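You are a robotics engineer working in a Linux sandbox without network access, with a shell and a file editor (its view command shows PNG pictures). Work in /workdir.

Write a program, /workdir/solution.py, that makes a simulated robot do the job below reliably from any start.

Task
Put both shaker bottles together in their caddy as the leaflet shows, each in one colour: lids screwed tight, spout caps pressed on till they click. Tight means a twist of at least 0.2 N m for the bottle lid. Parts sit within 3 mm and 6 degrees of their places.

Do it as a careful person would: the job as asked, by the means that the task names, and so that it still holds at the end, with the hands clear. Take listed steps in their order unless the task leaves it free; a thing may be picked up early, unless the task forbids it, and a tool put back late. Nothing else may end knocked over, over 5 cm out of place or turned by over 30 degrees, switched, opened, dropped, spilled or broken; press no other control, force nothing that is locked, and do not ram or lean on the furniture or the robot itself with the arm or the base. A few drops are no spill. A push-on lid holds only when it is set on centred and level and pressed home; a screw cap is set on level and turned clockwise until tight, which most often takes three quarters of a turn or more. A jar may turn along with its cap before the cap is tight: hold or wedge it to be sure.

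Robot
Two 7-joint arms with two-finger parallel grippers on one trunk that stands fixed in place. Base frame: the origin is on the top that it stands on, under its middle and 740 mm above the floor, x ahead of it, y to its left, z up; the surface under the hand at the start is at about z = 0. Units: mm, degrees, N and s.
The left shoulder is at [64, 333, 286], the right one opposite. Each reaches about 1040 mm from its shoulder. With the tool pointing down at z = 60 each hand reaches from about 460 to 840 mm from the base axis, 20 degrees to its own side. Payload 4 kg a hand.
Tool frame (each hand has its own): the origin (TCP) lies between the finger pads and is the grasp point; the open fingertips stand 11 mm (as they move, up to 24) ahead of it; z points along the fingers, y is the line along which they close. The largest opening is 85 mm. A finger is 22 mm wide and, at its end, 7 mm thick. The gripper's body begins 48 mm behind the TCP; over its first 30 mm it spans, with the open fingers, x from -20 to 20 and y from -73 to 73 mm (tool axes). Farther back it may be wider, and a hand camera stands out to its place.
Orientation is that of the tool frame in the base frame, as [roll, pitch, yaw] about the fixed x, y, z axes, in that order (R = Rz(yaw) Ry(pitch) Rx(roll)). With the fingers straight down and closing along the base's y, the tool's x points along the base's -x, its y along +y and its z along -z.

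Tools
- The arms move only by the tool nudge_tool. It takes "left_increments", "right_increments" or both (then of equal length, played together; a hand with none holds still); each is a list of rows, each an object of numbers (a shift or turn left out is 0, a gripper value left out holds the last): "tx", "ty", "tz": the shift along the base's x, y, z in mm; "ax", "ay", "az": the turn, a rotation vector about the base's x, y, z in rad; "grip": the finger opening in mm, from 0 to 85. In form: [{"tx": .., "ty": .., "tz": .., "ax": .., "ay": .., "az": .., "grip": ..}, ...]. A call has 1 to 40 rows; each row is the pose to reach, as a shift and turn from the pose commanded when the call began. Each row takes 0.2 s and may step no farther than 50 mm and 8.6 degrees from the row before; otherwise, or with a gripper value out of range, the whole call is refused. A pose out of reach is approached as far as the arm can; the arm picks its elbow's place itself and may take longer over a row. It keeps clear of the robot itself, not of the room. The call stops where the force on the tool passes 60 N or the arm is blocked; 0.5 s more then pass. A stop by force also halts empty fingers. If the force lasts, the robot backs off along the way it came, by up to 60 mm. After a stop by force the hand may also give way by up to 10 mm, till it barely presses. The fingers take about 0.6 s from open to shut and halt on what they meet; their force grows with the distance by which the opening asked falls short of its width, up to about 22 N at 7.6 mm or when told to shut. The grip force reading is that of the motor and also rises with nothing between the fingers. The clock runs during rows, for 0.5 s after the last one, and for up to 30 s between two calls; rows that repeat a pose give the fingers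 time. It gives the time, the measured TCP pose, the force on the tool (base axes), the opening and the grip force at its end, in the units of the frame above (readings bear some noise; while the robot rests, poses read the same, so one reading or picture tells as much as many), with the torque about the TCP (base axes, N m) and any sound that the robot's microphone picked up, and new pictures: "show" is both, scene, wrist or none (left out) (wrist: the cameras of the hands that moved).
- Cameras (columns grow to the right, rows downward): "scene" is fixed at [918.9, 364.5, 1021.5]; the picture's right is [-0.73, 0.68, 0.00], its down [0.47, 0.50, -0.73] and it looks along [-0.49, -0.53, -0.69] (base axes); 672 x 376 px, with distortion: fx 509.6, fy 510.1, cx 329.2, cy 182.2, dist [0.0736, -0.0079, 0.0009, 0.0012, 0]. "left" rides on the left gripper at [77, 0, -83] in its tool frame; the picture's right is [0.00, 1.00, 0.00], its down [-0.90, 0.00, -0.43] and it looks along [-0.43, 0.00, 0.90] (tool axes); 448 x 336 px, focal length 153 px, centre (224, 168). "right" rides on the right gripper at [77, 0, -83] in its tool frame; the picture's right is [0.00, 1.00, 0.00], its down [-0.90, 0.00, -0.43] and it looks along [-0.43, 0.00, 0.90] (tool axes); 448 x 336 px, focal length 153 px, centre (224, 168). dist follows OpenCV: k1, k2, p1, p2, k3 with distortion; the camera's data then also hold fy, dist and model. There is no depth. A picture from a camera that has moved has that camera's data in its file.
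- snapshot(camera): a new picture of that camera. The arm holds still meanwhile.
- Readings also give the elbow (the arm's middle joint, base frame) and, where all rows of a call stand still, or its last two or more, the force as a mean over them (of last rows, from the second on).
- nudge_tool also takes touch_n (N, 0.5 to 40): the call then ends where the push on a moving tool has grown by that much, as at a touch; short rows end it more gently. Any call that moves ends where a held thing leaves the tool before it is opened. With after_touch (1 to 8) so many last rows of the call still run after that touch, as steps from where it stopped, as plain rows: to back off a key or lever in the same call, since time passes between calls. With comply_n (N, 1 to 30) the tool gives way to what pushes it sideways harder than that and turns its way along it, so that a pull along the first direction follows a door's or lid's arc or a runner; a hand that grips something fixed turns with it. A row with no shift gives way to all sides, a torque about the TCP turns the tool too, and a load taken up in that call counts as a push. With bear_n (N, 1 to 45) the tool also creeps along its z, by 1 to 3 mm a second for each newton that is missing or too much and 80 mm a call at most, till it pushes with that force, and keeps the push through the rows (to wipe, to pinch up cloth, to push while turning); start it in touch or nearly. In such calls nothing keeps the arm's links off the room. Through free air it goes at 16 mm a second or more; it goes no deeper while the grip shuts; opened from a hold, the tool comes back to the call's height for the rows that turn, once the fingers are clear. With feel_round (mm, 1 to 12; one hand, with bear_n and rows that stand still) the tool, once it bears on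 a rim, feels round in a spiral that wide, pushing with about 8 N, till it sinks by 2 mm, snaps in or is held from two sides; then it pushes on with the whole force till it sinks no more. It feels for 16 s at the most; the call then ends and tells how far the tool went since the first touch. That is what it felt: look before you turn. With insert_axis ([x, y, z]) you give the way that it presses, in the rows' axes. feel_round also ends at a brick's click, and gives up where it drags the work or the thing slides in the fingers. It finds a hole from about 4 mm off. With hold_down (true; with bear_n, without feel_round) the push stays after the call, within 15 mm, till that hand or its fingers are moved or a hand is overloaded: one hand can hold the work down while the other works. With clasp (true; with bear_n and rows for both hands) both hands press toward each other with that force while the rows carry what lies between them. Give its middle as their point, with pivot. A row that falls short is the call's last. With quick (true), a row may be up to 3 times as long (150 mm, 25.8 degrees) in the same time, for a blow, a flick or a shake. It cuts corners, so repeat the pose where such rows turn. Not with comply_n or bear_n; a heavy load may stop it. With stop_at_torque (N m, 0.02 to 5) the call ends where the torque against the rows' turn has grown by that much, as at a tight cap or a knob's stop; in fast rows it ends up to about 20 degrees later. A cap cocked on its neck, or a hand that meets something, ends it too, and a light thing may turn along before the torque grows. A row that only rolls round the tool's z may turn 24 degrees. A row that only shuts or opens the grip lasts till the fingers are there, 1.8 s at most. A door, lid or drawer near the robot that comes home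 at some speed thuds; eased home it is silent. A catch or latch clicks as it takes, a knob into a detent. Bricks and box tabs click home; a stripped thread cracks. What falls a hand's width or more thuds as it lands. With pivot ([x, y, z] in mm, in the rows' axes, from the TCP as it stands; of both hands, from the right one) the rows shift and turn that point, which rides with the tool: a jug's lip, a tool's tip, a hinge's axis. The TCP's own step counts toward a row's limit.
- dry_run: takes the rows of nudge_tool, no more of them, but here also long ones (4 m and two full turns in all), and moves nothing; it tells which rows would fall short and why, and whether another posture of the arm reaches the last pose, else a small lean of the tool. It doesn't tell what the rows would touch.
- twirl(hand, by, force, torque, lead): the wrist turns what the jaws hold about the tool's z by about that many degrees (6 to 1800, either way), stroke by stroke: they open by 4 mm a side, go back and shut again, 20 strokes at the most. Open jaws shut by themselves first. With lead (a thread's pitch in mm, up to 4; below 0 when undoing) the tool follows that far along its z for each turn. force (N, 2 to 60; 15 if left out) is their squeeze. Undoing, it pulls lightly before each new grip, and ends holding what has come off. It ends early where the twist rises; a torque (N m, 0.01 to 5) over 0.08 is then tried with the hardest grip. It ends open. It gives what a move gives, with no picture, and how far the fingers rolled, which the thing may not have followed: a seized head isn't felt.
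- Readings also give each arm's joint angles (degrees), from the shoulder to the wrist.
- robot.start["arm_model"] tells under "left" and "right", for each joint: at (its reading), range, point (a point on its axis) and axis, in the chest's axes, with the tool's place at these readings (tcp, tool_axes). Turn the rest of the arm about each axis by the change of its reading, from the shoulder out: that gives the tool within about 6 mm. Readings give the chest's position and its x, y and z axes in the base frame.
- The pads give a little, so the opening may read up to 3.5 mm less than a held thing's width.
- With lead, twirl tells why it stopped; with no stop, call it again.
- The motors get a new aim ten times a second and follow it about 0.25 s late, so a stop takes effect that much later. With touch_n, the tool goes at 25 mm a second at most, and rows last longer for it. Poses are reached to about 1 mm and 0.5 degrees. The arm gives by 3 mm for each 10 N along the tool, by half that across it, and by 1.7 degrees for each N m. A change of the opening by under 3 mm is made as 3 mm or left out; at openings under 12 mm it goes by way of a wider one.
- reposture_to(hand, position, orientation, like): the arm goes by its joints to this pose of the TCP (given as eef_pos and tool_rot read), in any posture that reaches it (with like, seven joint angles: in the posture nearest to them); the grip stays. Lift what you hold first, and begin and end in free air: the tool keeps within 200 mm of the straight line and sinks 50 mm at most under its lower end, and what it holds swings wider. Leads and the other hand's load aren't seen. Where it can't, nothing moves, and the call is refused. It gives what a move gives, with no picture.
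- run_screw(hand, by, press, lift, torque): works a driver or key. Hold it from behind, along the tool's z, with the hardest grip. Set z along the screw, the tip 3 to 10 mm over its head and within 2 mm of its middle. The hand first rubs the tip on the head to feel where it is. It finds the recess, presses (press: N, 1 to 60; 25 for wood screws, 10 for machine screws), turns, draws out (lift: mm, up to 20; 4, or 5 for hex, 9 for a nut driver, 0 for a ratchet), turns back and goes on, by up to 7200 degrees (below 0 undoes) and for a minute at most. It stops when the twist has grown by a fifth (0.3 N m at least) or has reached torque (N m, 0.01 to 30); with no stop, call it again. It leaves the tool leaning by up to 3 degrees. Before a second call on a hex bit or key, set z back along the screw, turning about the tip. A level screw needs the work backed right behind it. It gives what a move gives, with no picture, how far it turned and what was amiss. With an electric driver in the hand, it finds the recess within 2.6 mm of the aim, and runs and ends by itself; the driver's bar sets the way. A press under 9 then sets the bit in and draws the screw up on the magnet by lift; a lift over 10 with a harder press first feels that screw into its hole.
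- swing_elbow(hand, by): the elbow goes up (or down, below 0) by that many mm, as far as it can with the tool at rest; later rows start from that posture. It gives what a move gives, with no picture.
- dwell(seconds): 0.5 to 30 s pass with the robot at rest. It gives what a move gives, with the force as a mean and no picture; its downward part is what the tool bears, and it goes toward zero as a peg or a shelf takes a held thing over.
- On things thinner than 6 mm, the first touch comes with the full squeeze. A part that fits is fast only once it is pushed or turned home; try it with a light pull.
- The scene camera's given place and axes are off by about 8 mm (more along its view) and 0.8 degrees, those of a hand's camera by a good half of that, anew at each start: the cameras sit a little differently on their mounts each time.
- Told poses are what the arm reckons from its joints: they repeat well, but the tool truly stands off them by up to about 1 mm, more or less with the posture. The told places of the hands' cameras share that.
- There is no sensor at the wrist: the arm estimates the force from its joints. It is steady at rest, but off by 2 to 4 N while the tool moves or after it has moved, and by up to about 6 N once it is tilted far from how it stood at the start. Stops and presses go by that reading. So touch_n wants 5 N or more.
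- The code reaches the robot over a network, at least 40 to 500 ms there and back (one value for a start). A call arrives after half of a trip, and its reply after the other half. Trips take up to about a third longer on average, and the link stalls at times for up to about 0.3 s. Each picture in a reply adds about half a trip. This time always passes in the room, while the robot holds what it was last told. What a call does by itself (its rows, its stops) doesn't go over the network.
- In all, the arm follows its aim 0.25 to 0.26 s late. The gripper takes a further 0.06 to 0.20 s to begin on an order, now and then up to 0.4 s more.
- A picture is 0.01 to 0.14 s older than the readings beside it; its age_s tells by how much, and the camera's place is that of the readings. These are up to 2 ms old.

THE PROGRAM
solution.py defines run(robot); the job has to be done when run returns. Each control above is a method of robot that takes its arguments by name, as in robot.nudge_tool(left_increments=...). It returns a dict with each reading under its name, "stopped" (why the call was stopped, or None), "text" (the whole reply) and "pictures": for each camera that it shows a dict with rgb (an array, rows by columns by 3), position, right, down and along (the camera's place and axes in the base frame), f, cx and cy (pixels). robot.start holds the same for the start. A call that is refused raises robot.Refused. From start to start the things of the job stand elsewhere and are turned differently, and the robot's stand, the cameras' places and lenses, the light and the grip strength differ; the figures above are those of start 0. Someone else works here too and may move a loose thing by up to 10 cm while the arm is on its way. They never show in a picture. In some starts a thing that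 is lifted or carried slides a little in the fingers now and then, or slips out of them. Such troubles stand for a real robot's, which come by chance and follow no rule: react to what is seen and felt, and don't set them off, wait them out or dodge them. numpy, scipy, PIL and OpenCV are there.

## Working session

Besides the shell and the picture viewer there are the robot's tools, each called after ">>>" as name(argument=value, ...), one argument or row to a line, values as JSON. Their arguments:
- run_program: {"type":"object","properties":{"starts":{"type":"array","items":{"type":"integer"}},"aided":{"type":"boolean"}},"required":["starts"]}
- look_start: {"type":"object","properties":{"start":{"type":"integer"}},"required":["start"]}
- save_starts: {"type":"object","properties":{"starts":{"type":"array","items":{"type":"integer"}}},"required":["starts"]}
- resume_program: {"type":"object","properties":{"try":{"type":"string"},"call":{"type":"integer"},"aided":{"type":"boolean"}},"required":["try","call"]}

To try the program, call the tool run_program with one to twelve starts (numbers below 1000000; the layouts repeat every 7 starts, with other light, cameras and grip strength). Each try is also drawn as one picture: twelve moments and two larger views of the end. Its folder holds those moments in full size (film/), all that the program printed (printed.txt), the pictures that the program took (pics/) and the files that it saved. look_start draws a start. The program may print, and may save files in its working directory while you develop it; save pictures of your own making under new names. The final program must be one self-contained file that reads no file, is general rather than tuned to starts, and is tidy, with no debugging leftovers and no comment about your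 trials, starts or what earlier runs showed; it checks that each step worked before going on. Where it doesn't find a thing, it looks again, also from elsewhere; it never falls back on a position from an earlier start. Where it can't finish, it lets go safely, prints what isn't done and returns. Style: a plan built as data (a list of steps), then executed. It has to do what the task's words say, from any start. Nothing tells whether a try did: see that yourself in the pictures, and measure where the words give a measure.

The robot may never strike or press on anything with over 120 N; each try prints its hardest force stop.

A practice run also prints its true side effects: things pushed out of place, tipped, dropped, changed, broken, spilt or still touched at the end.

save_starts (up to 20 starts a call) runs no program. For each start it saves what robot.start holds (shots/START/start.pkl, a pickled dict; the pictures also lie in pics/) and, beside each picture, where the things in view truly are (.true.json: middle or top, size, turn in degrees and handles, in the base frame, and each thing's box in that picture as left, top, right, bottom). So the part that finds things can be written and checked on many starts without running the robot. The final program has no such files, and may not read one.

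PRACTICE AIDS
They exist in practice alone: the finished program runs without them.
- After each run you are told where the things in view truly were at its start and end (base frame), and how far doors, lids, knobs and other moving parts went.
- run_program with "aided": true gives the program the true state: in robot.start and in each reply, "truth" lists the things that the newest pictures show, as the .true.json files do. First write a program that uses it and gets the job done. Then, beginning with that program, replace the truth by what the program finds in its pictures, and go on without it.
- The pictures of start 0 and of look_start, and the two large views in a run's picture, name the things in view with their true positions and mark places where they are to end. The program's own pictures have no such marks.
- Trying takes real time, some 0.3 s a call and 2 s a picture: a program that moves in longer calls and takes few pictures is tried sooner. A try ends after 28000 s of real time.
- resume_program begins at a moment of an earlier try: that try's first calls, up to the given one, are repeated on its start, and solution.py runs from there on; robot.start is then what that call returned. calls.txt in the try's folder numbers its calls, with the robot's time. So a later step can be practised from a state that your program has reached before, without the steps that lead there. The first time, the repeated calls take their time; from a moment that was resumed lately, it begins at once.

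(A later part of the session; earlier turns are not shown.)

```bash
cd /workdir && ls && wc -l src/*.py dev.py && cat src/a_base.py
```

```text
mk.sh
pics
res.sh
runs
shots
solution.py
src
start0
w
  187 src/a_base.py
  128 src/b_world.py
   72 src/c_stub.py
  215 src/d_motion.py
   41 src/dev.py
  291 src/e_skills.py
  934 totalwc: dev.py: No such file or directory
```

```bash
cd /workdir && cat src/b_world.py src/c_stub.py dev.py mk.sh res.sh
```

```text
# ---------------------------------------------------------------- the things

CADDY_HALF, CADDY_TOP, WELL_FLOOR = (95.0, 45.0), 34.0, 10.0
TRAY_FLOOR, TRAY_RIM = 4.0, 16.0
BOTTLE_RADIUS = {"yellow": 25.5, "teal": 29.0}
BOTTLE_HEIGHT = {"yellow": 96.0, "teal": 116.0}
WELL_OFFSET = {"yellow": 50.0, "teal": -50.0}
GRID_SINK, LID_SINK, LID_TRAVEL, CAP_SINK = 14.0, 6.0, 6.0, 12.0


def profile(kind, colour):
    """The outline of a part as (radius, height) from its foot up."""
    r, h = BOTTLE_RADIUS[colour], BOTTLE_HEIGHT[colour]
    return np.array({
        "bottle": [(r, 0), (r, h - 16), (r - 3, h - 13), (r - 3, h)],
        "ball": [(14 * np.sin(a), 14 - 14 * np.cos(a)) for a in np.linspace(0.01, 3.13, 13)],
        "grid": [(r - 6, 0), (r - 6, 4), (5.5, 4), (5.5, 25)],
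        "lid": [(r + 1, 0), (r + 1, 16), (11, 22), (11, 35)],
        "cap": [(15, 0), (15, 14), (13, 16)],
    }[kind], float)


@dataclass(eq=False)
class Part:
    kind: str
    colour: str
    foot: np.ndarray = None
    axis: np.ndarray = field(default_factory=UP.copy)
    fitted: bool = False

    def __post_init__(self):
        self.outline = profile(self.kind, self.colour)
        self.radius, self.height = self.outline.max(axis=0)
        self.width = 2 * (self.outline[-1, 0] if self.kind == "grid" else self.radius)

    def __str__(self):
        return f"ball for the {self.colour} bottle" if self.kind == "ball" else f"{self.colour} {self.kind}"

    @property
    def top(self):
        return self.foot + self.height * self.axis

    @property
    def middle(self):
        return self.foot + self.height / 2 * self.axis

    @property
    def upright(self):
        return self.axis[2] > 0.97

    def blocks(self):
        if self.upright and self.kind != "ball":
            return [block(self.foot, self.foot[2] + height, radius) for radius, height in self.outline[1::2]] + [
                block(self.foot, self.top[2], self.outline[-1, 0])]
        lean = np.linalg.norm(self.axis[:2])
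        top = max(self.foot[2], self.top[2]) + self.radius * lean
        if lean < 0.7:
            return [block(self.middle, top, self.radius)]
        return [block(self.middle, top, 0, (self.height / 2, self.radius), bearing(self.axis))]


@dataclass(eq=False)
class Caddy:
    middle: np.ndarray
    yaw: float

    def well(self, colour):
        return np.r_[self.middle[:2], WELL_FLOOR] + WELL_OFFSET[colour] * heading(self.yaw)


@dataclass
class Tray:
    middle: np.ndarray
    half: np.ndarray
    yaw: float

    def holds(self, place, margin=0.0):
        return (abs((place - self.middle) @ turn(UP, self.yaw))[:2] < self.half - margin).all()

    def blocks(self):
        (length, width), along, across = self.half - 3, heading(self.yaw), heading(self.yaw + 90)
        return [block(self.middle + sign * offset, TRAY_RIM, 3, half, self.yaw) for sign in (-1, 1)
                for offset, half in ((length * along, (0, width)), (width * across, (length, 0)))]


def rectangle(middle, half, yaw):
    return np.array([middle[:2] + (a * half[0] * heading(yaw) + b * half[1] * heading(yaw + 90))[:2]
                     for a, b in ((1, 1), (-1, 1), (-1, -1), (1, -1))])


class World:
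    """What is known of the table top, and how near the arms come to it."""

    def __init__(self, arms):
        self.parts = {(kind, colour): Part(kind, colour)
                      for kind in ("bottle", "ball", "grid", "lid", "cap") for colour in BOTTLE_RADIUS}
        self.caddy, self.trays = None, []
        self.columns = {side: block(arm.shoulder, arm.shoulder[2] + 45, 56) for side, arm in arms.items()}
        self.mast = [block((10, 0), 115, 65), block((-20, 0), 900, 35)]

    def floor(self, place):
        return TRAY_FLOOR if any(tray.holds(place) for tray in self.trays) else 0.0

    def room(self, without=()):
        """A function that gives the least distance from spheres to anything but these parts."""
        blocks = [*self.mast, *self.columns.values()]
        floors = [block((0, 0), 0, 0, (3000, 3000))] + [block(t.middle, TRAY_FLOOR, 0, t.half, t.yaw) for t in self.trays]
        corners = [rectangle(tray.middle, tray.half, tray.yaw) for tray in self.trays]
        blocks += [item for tray in self.trays for item in tray.blocks()]
        if self.caddy:
            blocks.append(block(self.caddy.middle, CADDY_TOP, 0, CADDY_HALF, self.caddy.yaw))
            corners.append(rectangle(self.caddy.middle, CADDY_HALF, self.caddy.yaw))
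        for part in self.parts.values():
            if part.foot is not None:
                corners.append(rectangle(part.middle, (70, 70), 0))
                blocks += [] if part in without else part.blocks()
        blocks, floors = np.array(blocks), np.array(floors)
        edges = ConvexHull(np.vstack(corners)).equations if corners else np.array([[0, 0, 1e3]])

        def distance(spheres):
            # Beyond the work area other things may stand, such as the leaflet: keep above a slope there.
            beyond = (spheres[:, :2] @ edges[:, :2].T + edges[:, 2]).max(axis=1)
            slope = np.maximum(spheres[:, 2] - 270, (spheres[:, 2] - 2 * (beyond - 60)) / np.sqrt(5))
            floor = clearance(spheres, floors) + 3
            return min(clearance(spheres, blocks), floor, (slope - spheres[:, 3]).min())
        return distance


class Eyes:
    def __init__(self, cell):
        self.cell = cell
    def shot(self, side, tag=''):
        r = self.cell.robot.snapshot(camera=side)
        record(self.cell, side, r, tag)
        return r
    def absorb(self, r, side, only=None):
        w = self.cell.world; P = r['pictures'][side]
        balls = []
        for t in r['truth']:
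            n = t['name']
            if 'size' not in t: continue
            c = np.array(t['centre'], float)
            if n == 'bottle caddy': w.caddy = Caddy(c*[1,1,0], t['yaw']); continue
            if 'tray' in n:
                if not any(np.linalg.norm(x.middle-c) < 60 for x in w.trays): w.trays.append(Tray(c*[1,1,0], np.array(t['size'][:2])/2, t['yaw']))
                continue
            kind = {'shaker bottle': 'bottle', 'mixing ball': 'ball', 'strainer grid': 'grid', 'bottle lid': 'lid', 'spout cap': 'cap'}.get(n)
            if not kind: continue
            if kind in ('ball', 'cap'):
                ps = [w.parts[kind, k] for k in ('yellow', 'teal')]
                known = [p for p in ps if p.foot is not None and np.linalg.norm(p.middle-c) < 55]
                if known: p = min(known, key=lambda p: np.linalg.norm(p.middle-c))
                elif all(p.foot is not None for p in ps): continue
                elif kind == 'ball': p = ps[ps[0].foot is not None]
                else:
                    d = c-P['position']; u, v = np.array([d@P['right'], d@P['down']])/(d@P['along'])*P['f']+[224, 168]
                    if not (0 < u < 447 and 0 < v < 335): continue
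                    px = P['rgb'][int(v), int(u)].astype(int)
                    if abs(px[0]-px[2]) < 50: continue
                    p = ps[int(px[0] < px[2])]
            else:
                p = w.parts[kind, 'teal' if t['size'][0] in (58, 46, 60) else 'yellow']
            if any(h.load and h.load[0] is p for h in self.cell.hands): continue
            if t['tilt'] > 15 and kind != 'ball': note('TIPPED', p, t)
            p.foot = np.r_[c[:2], c[2]-p.height/2 if t['tilt'] > 1 else t['foot_top_z'][0]]
    def look(self, hand, thing):
        r = self.shot(hand.side, str(thing)[:20]); self.absorb(r, hand.side)
        if hand.load:
            p, f, a = hand.load; at = hand.place+hand.axes@(f+a*p.height/2)
            ts = [t for t in r['truth'] if 'size' in t and abs(t['size'][2]-p.height) < 1]
            t = min(ts, key=lambda t: np.linalg.norm(t['centre']-at))
            d = np.array(t['centre'])-at
            note('INHAND', p, (hand.axes.T@d).round(1), 'world', d.round(1), 'tilt', t['tilt'] if p.kind != 'ball' else '')
            if np.linalg.norm(d) > 25: raise Trouble('lost')
            if np.linalg.norm(d) > 1.5: hand.load = p, f+hand.axes.T@d*[1,0,1], a
        elif getattr(thing, 'fitted', 0): note('SEATED', thing, thing.foot)
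    def survey(self):
        cell = self.cell
        for side in ('scene', 'left', 'right'): record(cell, side, dict(cell.robot.start), 'start')
        for hand in cell.hands:
            hand.rise(max(340-hand.place[2], 1))
        left, right = cell.hands
        left.park()
        for yaw in (-65, 0, 65):
            right.travel(right.arm.inverse(np.r_[right.arm.shoulder[:2], 330] + 350*heading(yaw), attitude(yaw)))
            self.absorb(self.shot('right', 'survey'), 'right')
        note({str(p): p.foot for p in cell.world.parts.values()})
        for hand in (left, right):
            cell.use(hand)
            spots = [t.middle for t in cell.world.trays]+[cell.world.caddy.middle]
            room = hand.room(85)
            for spot in spots:
                out = hand.arm.outward(spot)
                for roll, z in ((-60, 170), (60, 170), (0, 170)):
                    axes = attitude(out+roll)
                    g = hand.arm.inverse(np.r_[spot[:2], z]-25*heading(out+roll), axes)
                    if g.slack() > 3 and room(g) > 15:
                        hand.travel(g); self.absorb(self.shot(hand.side, 'close'), hand.side)
cd /workdir; cat src/a_base.py src/b_world.py src/${1:-c_stub}.py src/d_motion.py src/e_skills.py src/dev.py > solution.py; python -c "import ast;ast.parse(open('solution.py').read())"
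# usage: sh res.sh RUN STEP [eyes]
cd /workdir; sh mk.sh $3; python - $1 $2 <<'PY'
import sys, zlib, base64
d=open('runs/%s/step%02d.bin'%(sys.argv[1],int(sys.argv[2])),'rb').read()
open('solution.py','a').write('\nRESUME = %r\n'%base64.b64encode(zlib.compress(d)))
PY
grep "STEP $2 " runs/$1/log.txtcat: dev.py: No such file or directory
```

```bash
cd /workdir && cat src/d_motion.py
```

```text
# ---------------------------------------------------------------- moving

def between(start, end, step):
    """Postures on the straight way of the joints, the last one included."""
    count = int(abs(end.joints - start.joints).max() / step) + 1
    return [start.arm.forward(joints) for joints in np.linspace(start.joints, end.joints, count + 1)[1:-1]] + [end]


def route(here, goal, room, detours=150):
    """Postures that lead clear to the goal: straight up, across by the joints, straight down."""
    def lifts(posture):
        found, least = [], min(room(posture) - 2, 4)
        for lift in range(0, 300, 25):
            raised = posture.shifted(lift * UP) if lift else posture
            distance = room(raised)
            if lift and (raised.slack() < min(0, posture.slack()) or distance < least):
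                break
            if distance > 5:
                found.append((lift ** 2 + 3000 * max(15 - distance, 0), raised, min(distance - 2, 14)))
        return found

    def clear(start, end, need):
        count = int(abs(end.joints - start.joints).max() / 3) + 2
        steps = np.linspace(start.joints, end.joints, count + 1)[1:-1]
        return all(room(here.arm.forward(joints)) > need for first in (2, 0, 3, 1) for joints in steps[first::4])

    ends = sorted(product(lifts(here), lifts(goal)), key=lambda pair: pair[0][0] + pair[1][0])
    for (_, start, first), (_, end, last) in ends:
        if clear(start, end, min(first, last)):
            return [start, end]
    chance = np.random.default_rng(0)
    for _ in range(detours if ends else 0):
        (_, start, first), (_, end, last) = ends[chance.integers(len(ends))]
        share = chance.uniform(0.2, 0.8, 7)
        via = here.arm.forward(share * start.joints + (1 - share) * end.joints + chance.normal(0, 15, 7))
        if via.slack() > 0 and via.place[2] < 550 and room(via) > 20 and clear(start, via, first) and clear(via, end, last):
            return [start, via, end]
    return None


class Hand:
    """One arm and its gripper: readings, straight moves and planned ways."""

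    def __init__(self, cell, side):
        self.cell, self.side, self.arm = cell, side, cell.arms[side]
        self.load, self.parked = None, False

    def reading(self, name):
        return np.array(self.cell.state[f"{self.side}_{name}"], float)

    @property
    def place(self):
        return self.reading("eef_pos")

    @property
    def axes(self):
        return Rotation.from_euler("xyz", self.reading("tool_rot"), degrees=True).as_matrix()

    @property
    def opening(self):
        return float(self.reading("gripper_width"))

    @property
    def posture(self):
        return replace(self.arm.forward(self.reading("joint angles")), place=self.place, axes=self.axes)

    def play(self, poses, grip=None, **options):
        """Play poses as rows; returns why the motion stopped early, or None."""
        self.parked = False
        for first in range(0, len(poses), 40):
            rows = []
            for place, axes in poses[first:first + 40]:
                row = dict(zip(("tx", "ty", "tz", "ax", "ay", "az"),
                               np.r_[place - self.place, rotvec(axes @ self.axes.T)].tolist()))
                rows.append(row if grip is None else dict(row, grip=float(grip)))
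            stopped = self.cell.call("nudge_tool", **{f"{self.side}_increments": rows}, **options)
            if stopped:
                return stopped
        return None

    def line(self, *goals, step=25.0, swing=6.0):
        """Poses from here through the goals, each a place and tool axes."""
        poses = [(self.place, self.axes)]
        for place, axes in goals:
            start, frame = poses[-1]
            spin = rotvec(axes @ frame.T)
            count = max(np.linalg.norm(place - start) / step, np.degrees(np.linalg.norm(spin)) / swing)
            for share in np.linspace(0, 1, int(count) + 2)[1:]:
                poses.append((start + share * (place - start), cv2.Rodrigues(share * spin)[0] @ frame))
        return poses[1:]

    def move(self, place, axes=None, step=25.0, grip=None, within=4.0):
        """Go straight through free air and make sure of having arrived."""
        axes = self.axes if axes is None else axes
        for _ in range(3):
            poses = self.line((place, axes), step=step)
            stopped = self.play(poses + poses[-1:], grip)
            if stopped:
                raise Trouble(f"the {self.side} arm was stopped: {stopped}")
            if np.linalg.norm(self.place - place) < within:
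                return
        if np.linalg.norm(self.place - place) > 4:
            raise Trouble(f"the {self.side} arm falls short")

    def feel(self, shift, force=7.0, step=3.0):
        """Go slowly by this shift until something is touched; returns the way that is left."""
        goal, axes = self.place + shift, self.axes
        for _ in range(4):
            before = self.place
            stopped = self.play(self.line((goal, axes), step=step), touch_n=force)
            if not stopped or "left the tool" in stopped or (self.place - before) @ unit(shift) < 1:
                break
        return (goal - self.place) @ unit(shift)

    def grip(self, opening):
        self.play([(self.place, self.axes)] * 2, float(np.clip(opening, 0, 85)))
        return self.opening

    def rise(self, by, step=20.0):
        self.move(self.place + by * UP, step=step)

    def spheres(self, posture, opening):
        """The hand and the rims of what it carries."""
        spheres = [posture.hand(opening)]
        if self.load:
            part, foot, axis = self.load
            ring = np.array([heading(angle) for angle in range(0, 360, 45)]) @ frame_of(axis).T
            for radius, height in ((part.radius, 0), (part.radius, part.height / 2)):
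                points = (foot + height * axis + radius * ring) @ posture.axes.T + posture.place
                spheres.append(np.c_[points, np.full(8, 2.0)])
        return np.vstack(spheres)

    def room(self, opening, other=None, without=()):
        """A function that gives a posture's least distance to the things and the other arm."""
        things = self.cell.world.room([*without, *(self.load or ())[:1]])
        other = other or self.cell.other(self).posture
        others = other.hand(70), other.links()

        def distance(posture):
            hand, links = self.spheres(posture, opening), posture.links()
            return min(things(np.vstack([hand, links[:7]])), apart((hand, links), others))
        return distance

    def travel(self, goal):
        """Go to a posture along a clear way."""
        self.follow(route(self.posture, goal, self.room(self.opening)))
        self.move(goal.place, goal.axes)

    def follow(self, stops):
        if stops is None:
            raise Trouble(f"no clear way for the {self.side} arm")
        if np.linalg.norm(stops[0].place - self.place) > 1:
            self.move(stops[0].place, step=20)
        for start, end in zip(stops, stops[1:]):
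            change = abs(end.joints - start.joints)
            if self.load or change.max() < 20:
                goals = [(item.place, item.axes) for item in between(start, end, 4)]
                stopped = self.play(self.line(*goals, step=30, swing=8))
            else:
                hops = between(start, end, 55 * change.max() / max(change[:4].max(), 1))
                stopped = next(filter(None, map(self.reposture, hops)), None)
            if stopped:
                raise Trouble(f"the {self.side} arm was stopped: {stopped}")

    def reposture(self, goal):
        self.parked = False
        orientation = Rotation.from_matrix(goal.axes).as_euler("xyz", degrees=True)
        try:
            return self.cell.call("reposture_to", hand=self.side, position=goal.place.tolist(),
                                  orientation=orientation.tolist(), like=goal.joints.tolist())
        except self.cell.robot.Refused:
            return self.play(self.line((goal.place, goal.axes)))

    def park(self):
        if not self.parked:
            self.travel(self.cell.rest(self))
            self.parked = True


def frame_of(axis):
    """Axes whose third one is the given direction."""
    first = unit(np.cross([0, 1, 0] if abs(axis[1]) < 0.9 else [1, 0, 0], axis))
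    return np.c_[first, np.cross(axis, first), axis]


class Cell:
    """The robot with its latest readings, and what it knows of the table."""

    def __init__(self, robot):
        self.robot, self.state, self.heard = robot, robot.start, ""
        self.arms = {side: Arm(robot.start, side) for side in SIDES}
        self.world = World(self.arms)
        self.hands = [Hand(self, side) for side in SIDES]

    def call(self, name, **arguments):
        self.state = getattr(self.robot, name)(**arguments)
        self.heard += str(self.state.get("heard") or "")
        return self.state["stopped"]

    def other(self, hand):
        return self.hands[hand is self.hands[0]]

    def rest(self, hand):
        """A high posture out of the way: to the arm's own side if the work stands before it."""
        arm, caddy = hand.arm, self.world.caddy
        aside = caddy and np.linalg.norm((caddy.middle - arm.shoulder)[:2]) < 450
        yaw = -85 * arm.sign if aside else 0
        return arm.inverse(np.r_[arm.shoulder[:2], 340] + 380 * heading(yaw), attitude(yaw))

    def use(self, hand):
        self.other(hand).park()
        return hand
```

```bash
cd /workdir && cat src/e_skills.py; cat w/fake.py
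```

```text
# ---------------------------------------------------------------- picking and placing

TILTS = (0, 8, -8, 15, -15, 22, -22, 30)
YAWS = range(-180, 180, 15)
ENTRY_DEPTH = {"bottle": CADDY_TOP - WELL_FLOOR, "ball": 3.0, "grid": GRID_SINK, "lid": LID_SINK, "cap": CAP_SINK}
VIEW_HEIGHT = 65.0


def support(world, part):
    """The thing that the part goes into or onto."""
    if part.kind == "bottle":
        return world.caddy
    return world.parts["lid" if part.kind == "cap" else "bottle", part.colour]


def seat(world, part):
    """Where the part's foot belongs when the hand lets it go."""
    if part.kind == "bottle":
        return world.caddy.well(part.colour)
    return support(world, part).top - ENTRY_DEPTH[part.kind] * UP


def grasp_place(part, foot, axes):
    """Where the TCP goes to hold an upright part with its foot here."""
    above, inset = {"bottle": (part.height - 44, 20), "ball": (6, 6), "grid": (12, 6)}.get(part.kind, (2.5, 6))
    ahead = axes[:, 2]
    tips = foot + (above + 11 * np.linalg.norm(ahead[:2])) * UP + inset * ahead * [1, 1, 0]
    return tips - reach_of_tips(part.width) * ahead


def stances(hand, place_for, tilt, openings, rise, without):
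    """The usable ways to stand at a spot with this tilt: (cost, roll, posture, opening)."""
    found, rest = [], hand.cell.rest(hand.cell.other(hand))
    rooms = [hand.room(opening, rest, without) for opening in openings]
    for yaw in YAWS:
        axes = attitude(yaw, tilt)
        low = hand.arm.inverse(place_for(axes), axes)
        if low.slack() < 2 or (high := low.shifted(rise * UP)).slack() < 2:
            continue
        roll, slack = wrap(yaw - hand.arm.outward(low.place)), min(low.slack(), high.slack())
        column = low, replace(low, place=low.place + 20 * UP)
        for opening, room in zip(openings, rooms):
            near, far = min(map(room, column)), room(high)
            if near > 1 and far > 8:
                cost = abs(roll) / 12 + max(8 - slack, 0) + 2 * max(5 - near, 0) + max(15 - far, 0)
                found.append((cost + (openings[0] - opening) / 2, roll, low, opening))
    return found


def choose_grasp(cell, part, goal):
    """The hand, its postures at the part and at the goal, and the opening to come with."""
    best = (np.inf,)
    stack = [other for other in cell.world.parts.values() if other.colour == part.colour and other.fitted]
    openings = (min(part.width + 22, 85), part.width + 10)
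    for tilt, hand in product(TILTS, cell.hands):
        if abs(tilt) >= best[0]:
            break
        puts = stances(hand, lambda axes: grasp_place(part, goal, axes), tilt, (part.width + 10,),
                       ENTRY_DEPTH[part.kind] + VIEW_HEIGHT, [part, *stack])
        picks = puts and stances(hand, lambda axes: grasp_place(part, part.foot, axes), tilt, openings, 110, [part])
        for pick, put in product(picks, puts):
            cost = abs(tilt) + pick[0] + put[0] + abs(pick[1] - put[1]) / 6
            if cost < best[0]:
                best = cost, hand, pick[2], put[2], pick[3]
    if len(best) == 1:
        raise Trouble(f"no way to take the {part}")
    return best[1:]


def fetch(cell, part, goal):
    """Take the part; returns the hand and the yaw that it is to be set down with."""
    for _ in range(5):
        hand, pick, put, opening = choose_grasp(cell, part, goal)
        cell.use(hand).grip(opening)
        planned = part.foot.copy()
        tips = pick.place[2] - reach_of_tips(opening) - 11 * abs(pick.axes[2, 0])
        clear = part.top[2] + 8 - tips
        hand.travel(pick.shifted((clear + 55) * UP))
        cell.eyes.look(hand, part)
        if np.linalg.norm(part.foot - planned) > 8:
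            continue
        aim = part.foot.copy()
        hand.move(grasp_place(part, aim, pick.axes) + clear * UP, pick.axes, step=12)
        cell.eyes.look(hand, part)
        if np.linalg.norm(part.foot - aim) > 4:
            continue
        place = grasp_place(part, part.foot, pick.axes)
        hand.move(place + clear * UP, pick.axes, within=0.8)
        short = hand.feel(place - hand.place, force=6)
        if short > 2 or abs(hand.grip(0) - part.width + 1) > 3.5:
            hand.grip(opening)
            hand.rise(clear + 20)
            raise Trouble(f"the fingers did not get hold of the {part}")
        offset = hand.axes.T @ (part.foot - hand.place)
        hand.load = part, offset * [1, 0, 1], unit(hand.axes.T @ part.axis * [1, 0, 1])
        return hand, yaw_and_tilt(put.axes)[0]
    raise Trouble(f"the {part} does not stay where it was seen")


def holding_pose(hand, foot, yaw):
    """The tool pose that puts the held part upright with its foot here."""
    _, offset, axis = hand.load
    axes = attitude(yaw, np.degrees(np.arctan2(-axis[0], -axis[2])))
    return foot - axes @ offset, axes


def lower(cell, hand, part, yaw):
    """Lower the held part onto its seat, trying round about if it lands on the rim."""
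    depth = ENTRY_DEPTH[part.kind]
    tries = [np.zeros(3)] + [size * heading(angle + 30 * size) for size in (1.3, 2.6) for angle in range(0, 360, 60)]
    for offset in tries:
        place, axes = holding_pose(hand, seat(cell.world, part) + offset, yaw)
        hand.move(place + (depth + 5) * UP, axes, step=15, within=0.6)
        if part.kind == "ball":
            hand.feel(place - hand.place)
            return
        short = hand.feel(place - 4 * UP - hand.place) - 4
        note("lower", part, offset, "short", round(short, 1))
        if short < {"bottle": 8, "grid": 5, "lid": 3.5, "cap": 9.5}[part.kind]:
            return
        hand.rise(5)
    raise Trouble(f"the {part} does not go into its place")


def install(cell, part):
    """Fetch a part and set it into its place."""
    world = cell.world
    hand, yaw = fetch(cell, part, seat(world, part))
    view = seat(world, part) + (ENTRY_DEPTH[part.kind] + VIEW_HEIGHT) * UP
    hand.travel(hand.arm.inverse(*holding_pose(hand, view, yaw)))
    cell.eyes.look(hand, support(world, part))
    lower(cell, hand, part, yaw)
    hand.grip(part.width + (6 if part.kind in ("ball", "grid") else 12))
    hand.load = None
    part.foot, part.axis, part.fitted = seat(world, part), UP.copy(), True
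    if part.kind == "ball":
        part.foot[2] = WELL_FLOOR + 5
    hand.rise(45 + (part.kind == "bottle") * 40)
    hand.grip(70)
    cell.eyes.look(hand, part)


# ---------------------------------------------------------------- screwing and pressing

def turning_ways(hand, lid, foot, half, room):
    """The ways to swing the lid to and fro by half: (distance, merit, spheres, yaw, tilt, start)."""
    for yaw, tilt in product(YAWS, (0, -8, 10, -15, 18, -22, 25, -30)):
        sweep = [hand.arm.inverse(grasp_place(lid, foot, axes), axes)
                 for axes in (attitude(yaw + half * end, tilt) for end in (1, 0, -1))]
        sweep += [sweep[0].shifted(lift * UP) for lift in (35, 70)]
        slack = min(posture.slack() for posture in sweep)
        if slack > 2 and np.ptp([posture.joints[6] for posture in sweep]) < 150:
            distance = min(room(posture.hand(lid.width + 12)) for posture in sweep)
            if distance > 4:
                body = [np.vstack(spheres) for spheres in zip(*[(item.hand(lid.width + 12), item.links()) for item in sweep])]
                stretch = max(50 - min(posture.joints[3] for posture in sweep[:3]), 0)
                yield distance, min(slack, 9) / 3 - abs(tilt) / 4 - stretch / 3, body, yaw, tilt, sweep[-1]


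def holding_ways(hand, bottle, room):
    """The ways to hold the bottle from the side: (distance, merit, spheres, posture)."""
    for yaw, tilt, drop, swivel in product(range(-180, 180, 10), (-85, -78, 66), (46, 36), range(-60, 61, 30)):
        posture = hand.arm.inverse(bottle.top - drop * UP, attitude(yaw, tilt), swivel)
        if posture.slack() > 5 and (back := standing_off(posture)).slack() > 5:
            distance = min(room(np.vstack([item.hand(bottle.width + 20), item.links()[:9]])) for item in (posture, back))
            if distance > 4:
                merit = min(posture.slack(), back.slack(), 15) / 3 - abs(swivel) / 30
                yield distance, merit, (posture.hand(bottle.width), posture.links()), posture


def choose_screwing(cell, bottle, lid):
    """The hand that holds the bottle, its posture, and the other hand's yaw, tilt and half stroke."""
    room = cell.world.room([part for part in cell.world.parts.values() if part.colour == bottle.colour and part.fitted])
    foot = bottle.top - (LID_SINK + LID_TRAVEL) * UP
    for half, need in ((30, 8), (20, 4)):
        pairs = []
        for holder in cell.hands:
            turns = list(turning_ways(cell.other(holder), lid, foot, half, room))
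            for hold, turning in product(holding_ways(holder, bottle, room) if turns else (), turns):
                least = min(hold[0], turning[0], apart(hold[2], turning[2]), 20)
                if least > need:
                    pairs.append((least + hold[1] + turning[1], holder, hold[3], *turning[3:]))
        for _, holder, hold, yaw, tilt, above in sorted(pairs, key=lambda pair: -pair[0])[:40]:
            turner = cell.other(holder)
            if (route(cell.rest(turner), above, turner.room(lid.width + 12, hold), 40) and
                    route(cell.rest(holder), standing_off(hold), holder.room(bottle.width + 20, cell.rest(turner)), 40)):
                return holder, hold, yaw, tilt, half
    raise Trouble(f"no room for two hands at the {bottle}")


def standing_off(posture):
    """The posture drawn back from a side hold."""
    return posture.shifted(-70 * posture.axes[:, 2] + 25 * UP)


def screw(cell, lid):
    """Hold the bottle with one hand and turn the lid with the other until it is tight."""
    bottle = cell.world.parts["bottle", lid.colour]
    holder, hold, yaw, tilt, half = choose_screwing(cell, bottle, lid)
    note("screw", holder.side, yaw_and_tilt(hold.axes), hold.swivel, hold.place, "turner", yaw, tilt, half)
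    turner, planned, opening = cell.other(holder), bottle.foot.copy(), lid.width + 12
    cell.use(holder).grip(bottle.width + 20)
    holder.travel(standing_off(hold))
    cell.eyes.look(holder, lid)
    holder.move(hold.place + (bottle.foot - planned) - 40 * hold.axes[:, 2], hold.axes, step=12, within=0.8)
    if holder.feel(40 * hold.axes[:, 2], force=8, step=5) > 3 or abs(holder.grip(0) - bottle.width + 1) > 4:
        raise Trouble(f"the {bottle} is not held")
    first, last = attitude(yaw + half, tilt), attitude(yaw - half, tilt)
    turner.grip(opening)
    turner.travel(turner.arm.inverse(grasp_place(lid, lid.foot, first) + 70 * UP, first))
    cell.eyes.look(turner, lid)
    turner.move(grasp_place(lid, lid.foot, first) + 25 * UP, first, step=12, within=0.7)
    if turner.feel(-25 * UP) > 2:
        raise Trouble(f"the fingers do not get round the {lid}")
    turned, stops = 0.0, 0
    while turned < 800 and stops < 2:
        foot = np.r_[lid.foot[:2], bottle.top[2] - LID_SINK - min(turned / 90, LID_TRAVEL)]
        sweep = [(grasp_place(lid, foot, axes), axes)
                 for axes in (attitude(angle, tilt) for angle in np.arange(yaw + half, yaw - half - 1, -5))]
        turner.move(*sweep[0], within=0.8)
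        turner.grip(0)
        before = turner.reading("wrist_torque")[2]
        stopped = turner.play(sweep[1:], stop_at_torque=0.35)
        done = wrap(yaw + half - yaw_and_tilt(turner.axes)[0])
        turned += done
        stops = stops + 1 if stopped else 0
        note("stroke", round(done), round(turned), before, turner.reading("wrist_torque"), turner.reading("contact_force"), stopped and stopped[:70])
        turner.grip(opening)
        turner.play(turner.line(*sweep[:max(round(done / 5), 1)][::-1], swing=8))
    lid.foot = foot
    turner.rise(70)
    cell.eyes.look(turner, lid)
    holder.grip(bottle.width + 20)
    turner.park()
    holder.move(holder.place - 40 * hold.axes[:, 2], step=12)
    holder.move(standing_off(hold).place, step=12)
    cell.eyes.look(holder, lid)


def press(cell, cap):
    """Press the cap home with the closed fingertips."""
    best = (np.inf,)

    def place_for(axes):
        edge = 9 * axes[:, 0] * -np.sign(round(axes[2, 0], 2))
        return cap.top - reach_of_tips(0) * axes[:, 2] - edge

    for hand, tilt in product(cell.hands, TILTS):
        for cost, _, posture, _ in stances(hand, place_for, tilt, (0,), 50, [cap]):
            cost += abs(tilt) + (np.linalg.norm(hand.place - posture.place) > 120) * 8
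            best = min(best, (cost, hand, posture), key=lambda item: item[0])
    _, hand, posture = best
    cell.use(hand).travel(posture.shifted(50 * UP))
    hand.grip(0)
    cell.eyes.look(hand, cap)
    hand.move(place_for(posture.axes) + 8 * UP, posture.axes, step=10, within=0.7)
    hand.feel(-20 * UP)
    for force in (15, 25, 35, 45):
        cell.heard = ""
        hand.play([(hand.place, hand.axes)] * 8, bear_n=force)
        note("press", force, hand.place, hand.reading("contact_force"), cell.heard)
    hand.rise(50)
    hand.grip(70)
    cell.eyes.look(hand, cap)


# ---------------------------------------------------------------- the job

PLAN = [(skill, kind, colour)
        for skill, kind in ((install, "bottle"), (install, "ball"), (install, "grid"), (install, "lid"),
                            (screw, "lid"), (install, "cap"), (press, "cap"))
        for colour in ("yellow", "teal")]


def run(robot):
    cell, first = begin(robot)
    try:
        if first < 0: cell.eyes.survey()
        for index, (skill, kind, colour) in enumerate(PLAN):
            if index < first: continue
            checkpoint(cell, index, skill.__name__, kind, colour)
            skill(cell, cell.world.parts[kind, colour])
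        for hand in cell.hands:
            hand.park()
    except Trouble as trouble:
        note("FAILED", trouble); print("FAILED", skill.__name__, kind, colour, trouble)
        cell.eyes.shot("scene")
    finally:
        dump()
"""Offline kinematic stand-in: checks planning only."""
import sys, pickle, time, json, glob
src=''.join(open('/workdir/src/%s.py'%n).read() for n in ('a_base','b_world','d_motion','e_skills'))
exec(compile(src,'sol','exec'))
np.set_printoptions(precision=0, suppress=True, linewidth=170)
VERB='-v' in sys.argv
def note(*a):
    if VERB or a[0] in ('FAILED',): print(*a)
def dump(): pass
def checkpoint(*a): pass
def begin(robot): return Cell(robot), -1
LAY=[((205,-308,98),(230,-640,90),(232,-12,87)),((206,-323,103),(230,-640,90),(210,-10,90)),((205,-377,-94),(179,-73,-90),(166,-706,-90)),
((222,-382,127),(230,-640,90),(218,-7,103)),((195,-352,99),(224,-629,93),(220,-16,87)),((214,-319,102),(280,-590,90),(283,50,90)),((200,-351,77),(222,-643,91),(245,-15,100))]
class Fake:
    class Refused(Exception): pass
    def __init__(s, n):
        s.start=pickle.load(open('/workdir/shots/%d/start.pkl'%(n%14),'rb')); s.state=dict(s.start); s.arms={k:Arm(s.start,k) for k in SIDES}; s.n=0; s.worst=99
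    def put(s, side, P):
        s.state=dict(s.state); s.state.update({side+'_eef_pos':P.place.tolist(), side+'_tool_rot':Rotation.from_matrix(P.axes).as_euler('xyz',degrees=True).tolist(), side+'_joint angles':P.joints.tolist(),'stopped':None}); s.n+=1
    def reposture_to(s, hand, position, orientation, like):
        R=Rotation.from_euler('xyz',orientation,degrees=True).as_matrix(); f=s.arms[hand].forward(np.array(like))
        s.put(hand, s.arms[hand].inverse(np.array(position),R,f.swivel,like[5]<0)); return s.state
    def nudge_tool(s, left_increments=None, right_increments=None, **k):
        side='left' if left_increments else 'right'; rows=left_increments or right_increments; h=s.cell.hands[side=='right']
        prev=np.zeros(6)
        for r in rows:
            v=np.array([r[a] for a in ('tx','ty','tz','ax','ay','az')])
            assert np.linalg.norm((v-prev)[:3])<50 and np.degrees(np.linalg.norm(rotvec(cv2.Rodrigues(v[3:])[0]@cv2.Rodrigues(prev[3:])[0].T)))<8.6; prev=v
        P=h.posture; sw=P.swivel
        if abs(yaw_and_tilt(P.axes)[1])<40: sw*=0.8
        stop=None
        if 'stop_at_torque' in k:
            s.strokes=getattr(s,'strokes',0)+1
            if s.strokes%12 in (11,0): stop='torque'; v=v*0
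        if 'touch_n' in k and h.load and h.load[0].kind!='ball': v[2]+=4
        P=h.arm.inverse(P.place+v[:3], cv2.Rodrigues(v[3:])[0]@P.axes, sw, P.joints[5]<0); s.put(side,P); s.state['stopped']=stop
        if P.slack()<-3: print('   slack',side,P.joints,P.place)
        if 'grip' in r:
            w=r['grip']
            if w==0:
                c=[p for p in s.cell.world.parts.values() if np.linalg.norm((p.foot-P.place)[:2])<22 and p.kind!='ball' or np.linalg.norm(p.middle-P.place)<22]
                c=[p for p in c if p.top[2]>P.place[2]-24]
                if c: w=(min(c,key=lambda p:abs(p.top[2]-P.place[2]+(0 if p.kind!='bottle' else -40)-(10 if p.kind=='lid' else 0)+(8 if p.kind=='grid' else 0))).width-1)
                if c and abs(yaw_and_tilt(P.axes)[1])>60: w=max(p.width for p in c if p.kind=='bottle')-1
            s.state[side+'_gripper_width']=w
        return s.state
class Eyes:
    def __init__(s, cell): s.cell=cell; cell.robot.cell=cell
    def look(s,*a,**k): pass
    def shot(s,*a): pass
    def survey(s):
        w=s.cell.world; c,bt,lt=[np.array(a,float)+RNG.normal(size=3)*[JIT,JIT,JIT/2] for a in LAY[N%7]]
        w.caddy=Caddy(np.r_[c[:2],0],c[2]); w.trays=[Tray(np.r_[bt[:2],0],np.array([95,120]),bt[2]),Tray(np.r_[lt[:2],0],np.array([95,135]),lt[2])]
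        for t,items in ((bt,[('bottle','teal',45,50),('bottle','yellow',-45,50),('ball','teal',45,-60),('ball','yellow',-45,-60)]),(lt,[('lid','teal',45,75),('lid','yellow',-45,75),('grid','teal',-45,-10),('grid','yellow',45,-10),('cap','teal',45,-85),('cap','yellow',-45,-85)])):
            for k,col,a,b in items: w.parts[k,col].foot=np.r_[t[:2],4]+a*heading(t[2])+b*heading(t[2]+90)
        for h in s.cell.hands: h.rise(max(340-h.place[2],1))
        s.cell.hands[0].park()
_cg=choose_grasp
def choose_grasp(cell,part,goal):
    r=_cg(cell,part,goal); h=r[0]
    print('  %s %s:'%(part.kind[:4],part.colour[0]),h.side[0],'t%d'%round(yaw_and_tilt(r[1].axes)[1]),'roll %d>%d'%tuple(round(wrap(yaw_and_tilt(p.axes)[0]-h.arm.outward(p.place))) for p in r[1:3]),end=';' if not VERB else '\n'); return r
_route=route
def route(here,goal,room,*a):
    r=_route(here,goal,room,*a)
    if r is None and not a:
        print('\n   NO ROUTE',here.arm.side,here.place,here.joints,'->',goal.place,goal.joints)
        for nm,P in (('here',here),('goal',goal)):
            print('     ',nm,[(l,round(P.shifted(l*UP).slack()),round(room(P.shifted(l*UP)))) for l in range(0,200,25)])
    if r and len(r)>2 and not a: print('(via)',end='')
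    return r
_cs=choose_screwing
def choose_screwing(cell,bottle,lid):
    t=time.time(); r=_cs(cell,bottle,lid); print('\n   screw',bottle.colour,r[0].side,np.round(yaw_and_tilt(r[1].axes)),r[1].swivel,r[1].joints,r[2:],'%.0fs'%(time.time()-t),end=''); return r
if __name__=='__main__':
    JIT=float(sys.argv[1])
    for N in [int(a) for a in sys.argv[2:] if a!='-v']:
        RNG=np.random.default_rng(N); t=time.time(); f=Fake(N); print('start',N); run(f); print('\n   calls',f.n,'%.0fs'%(time.time()-t))
```

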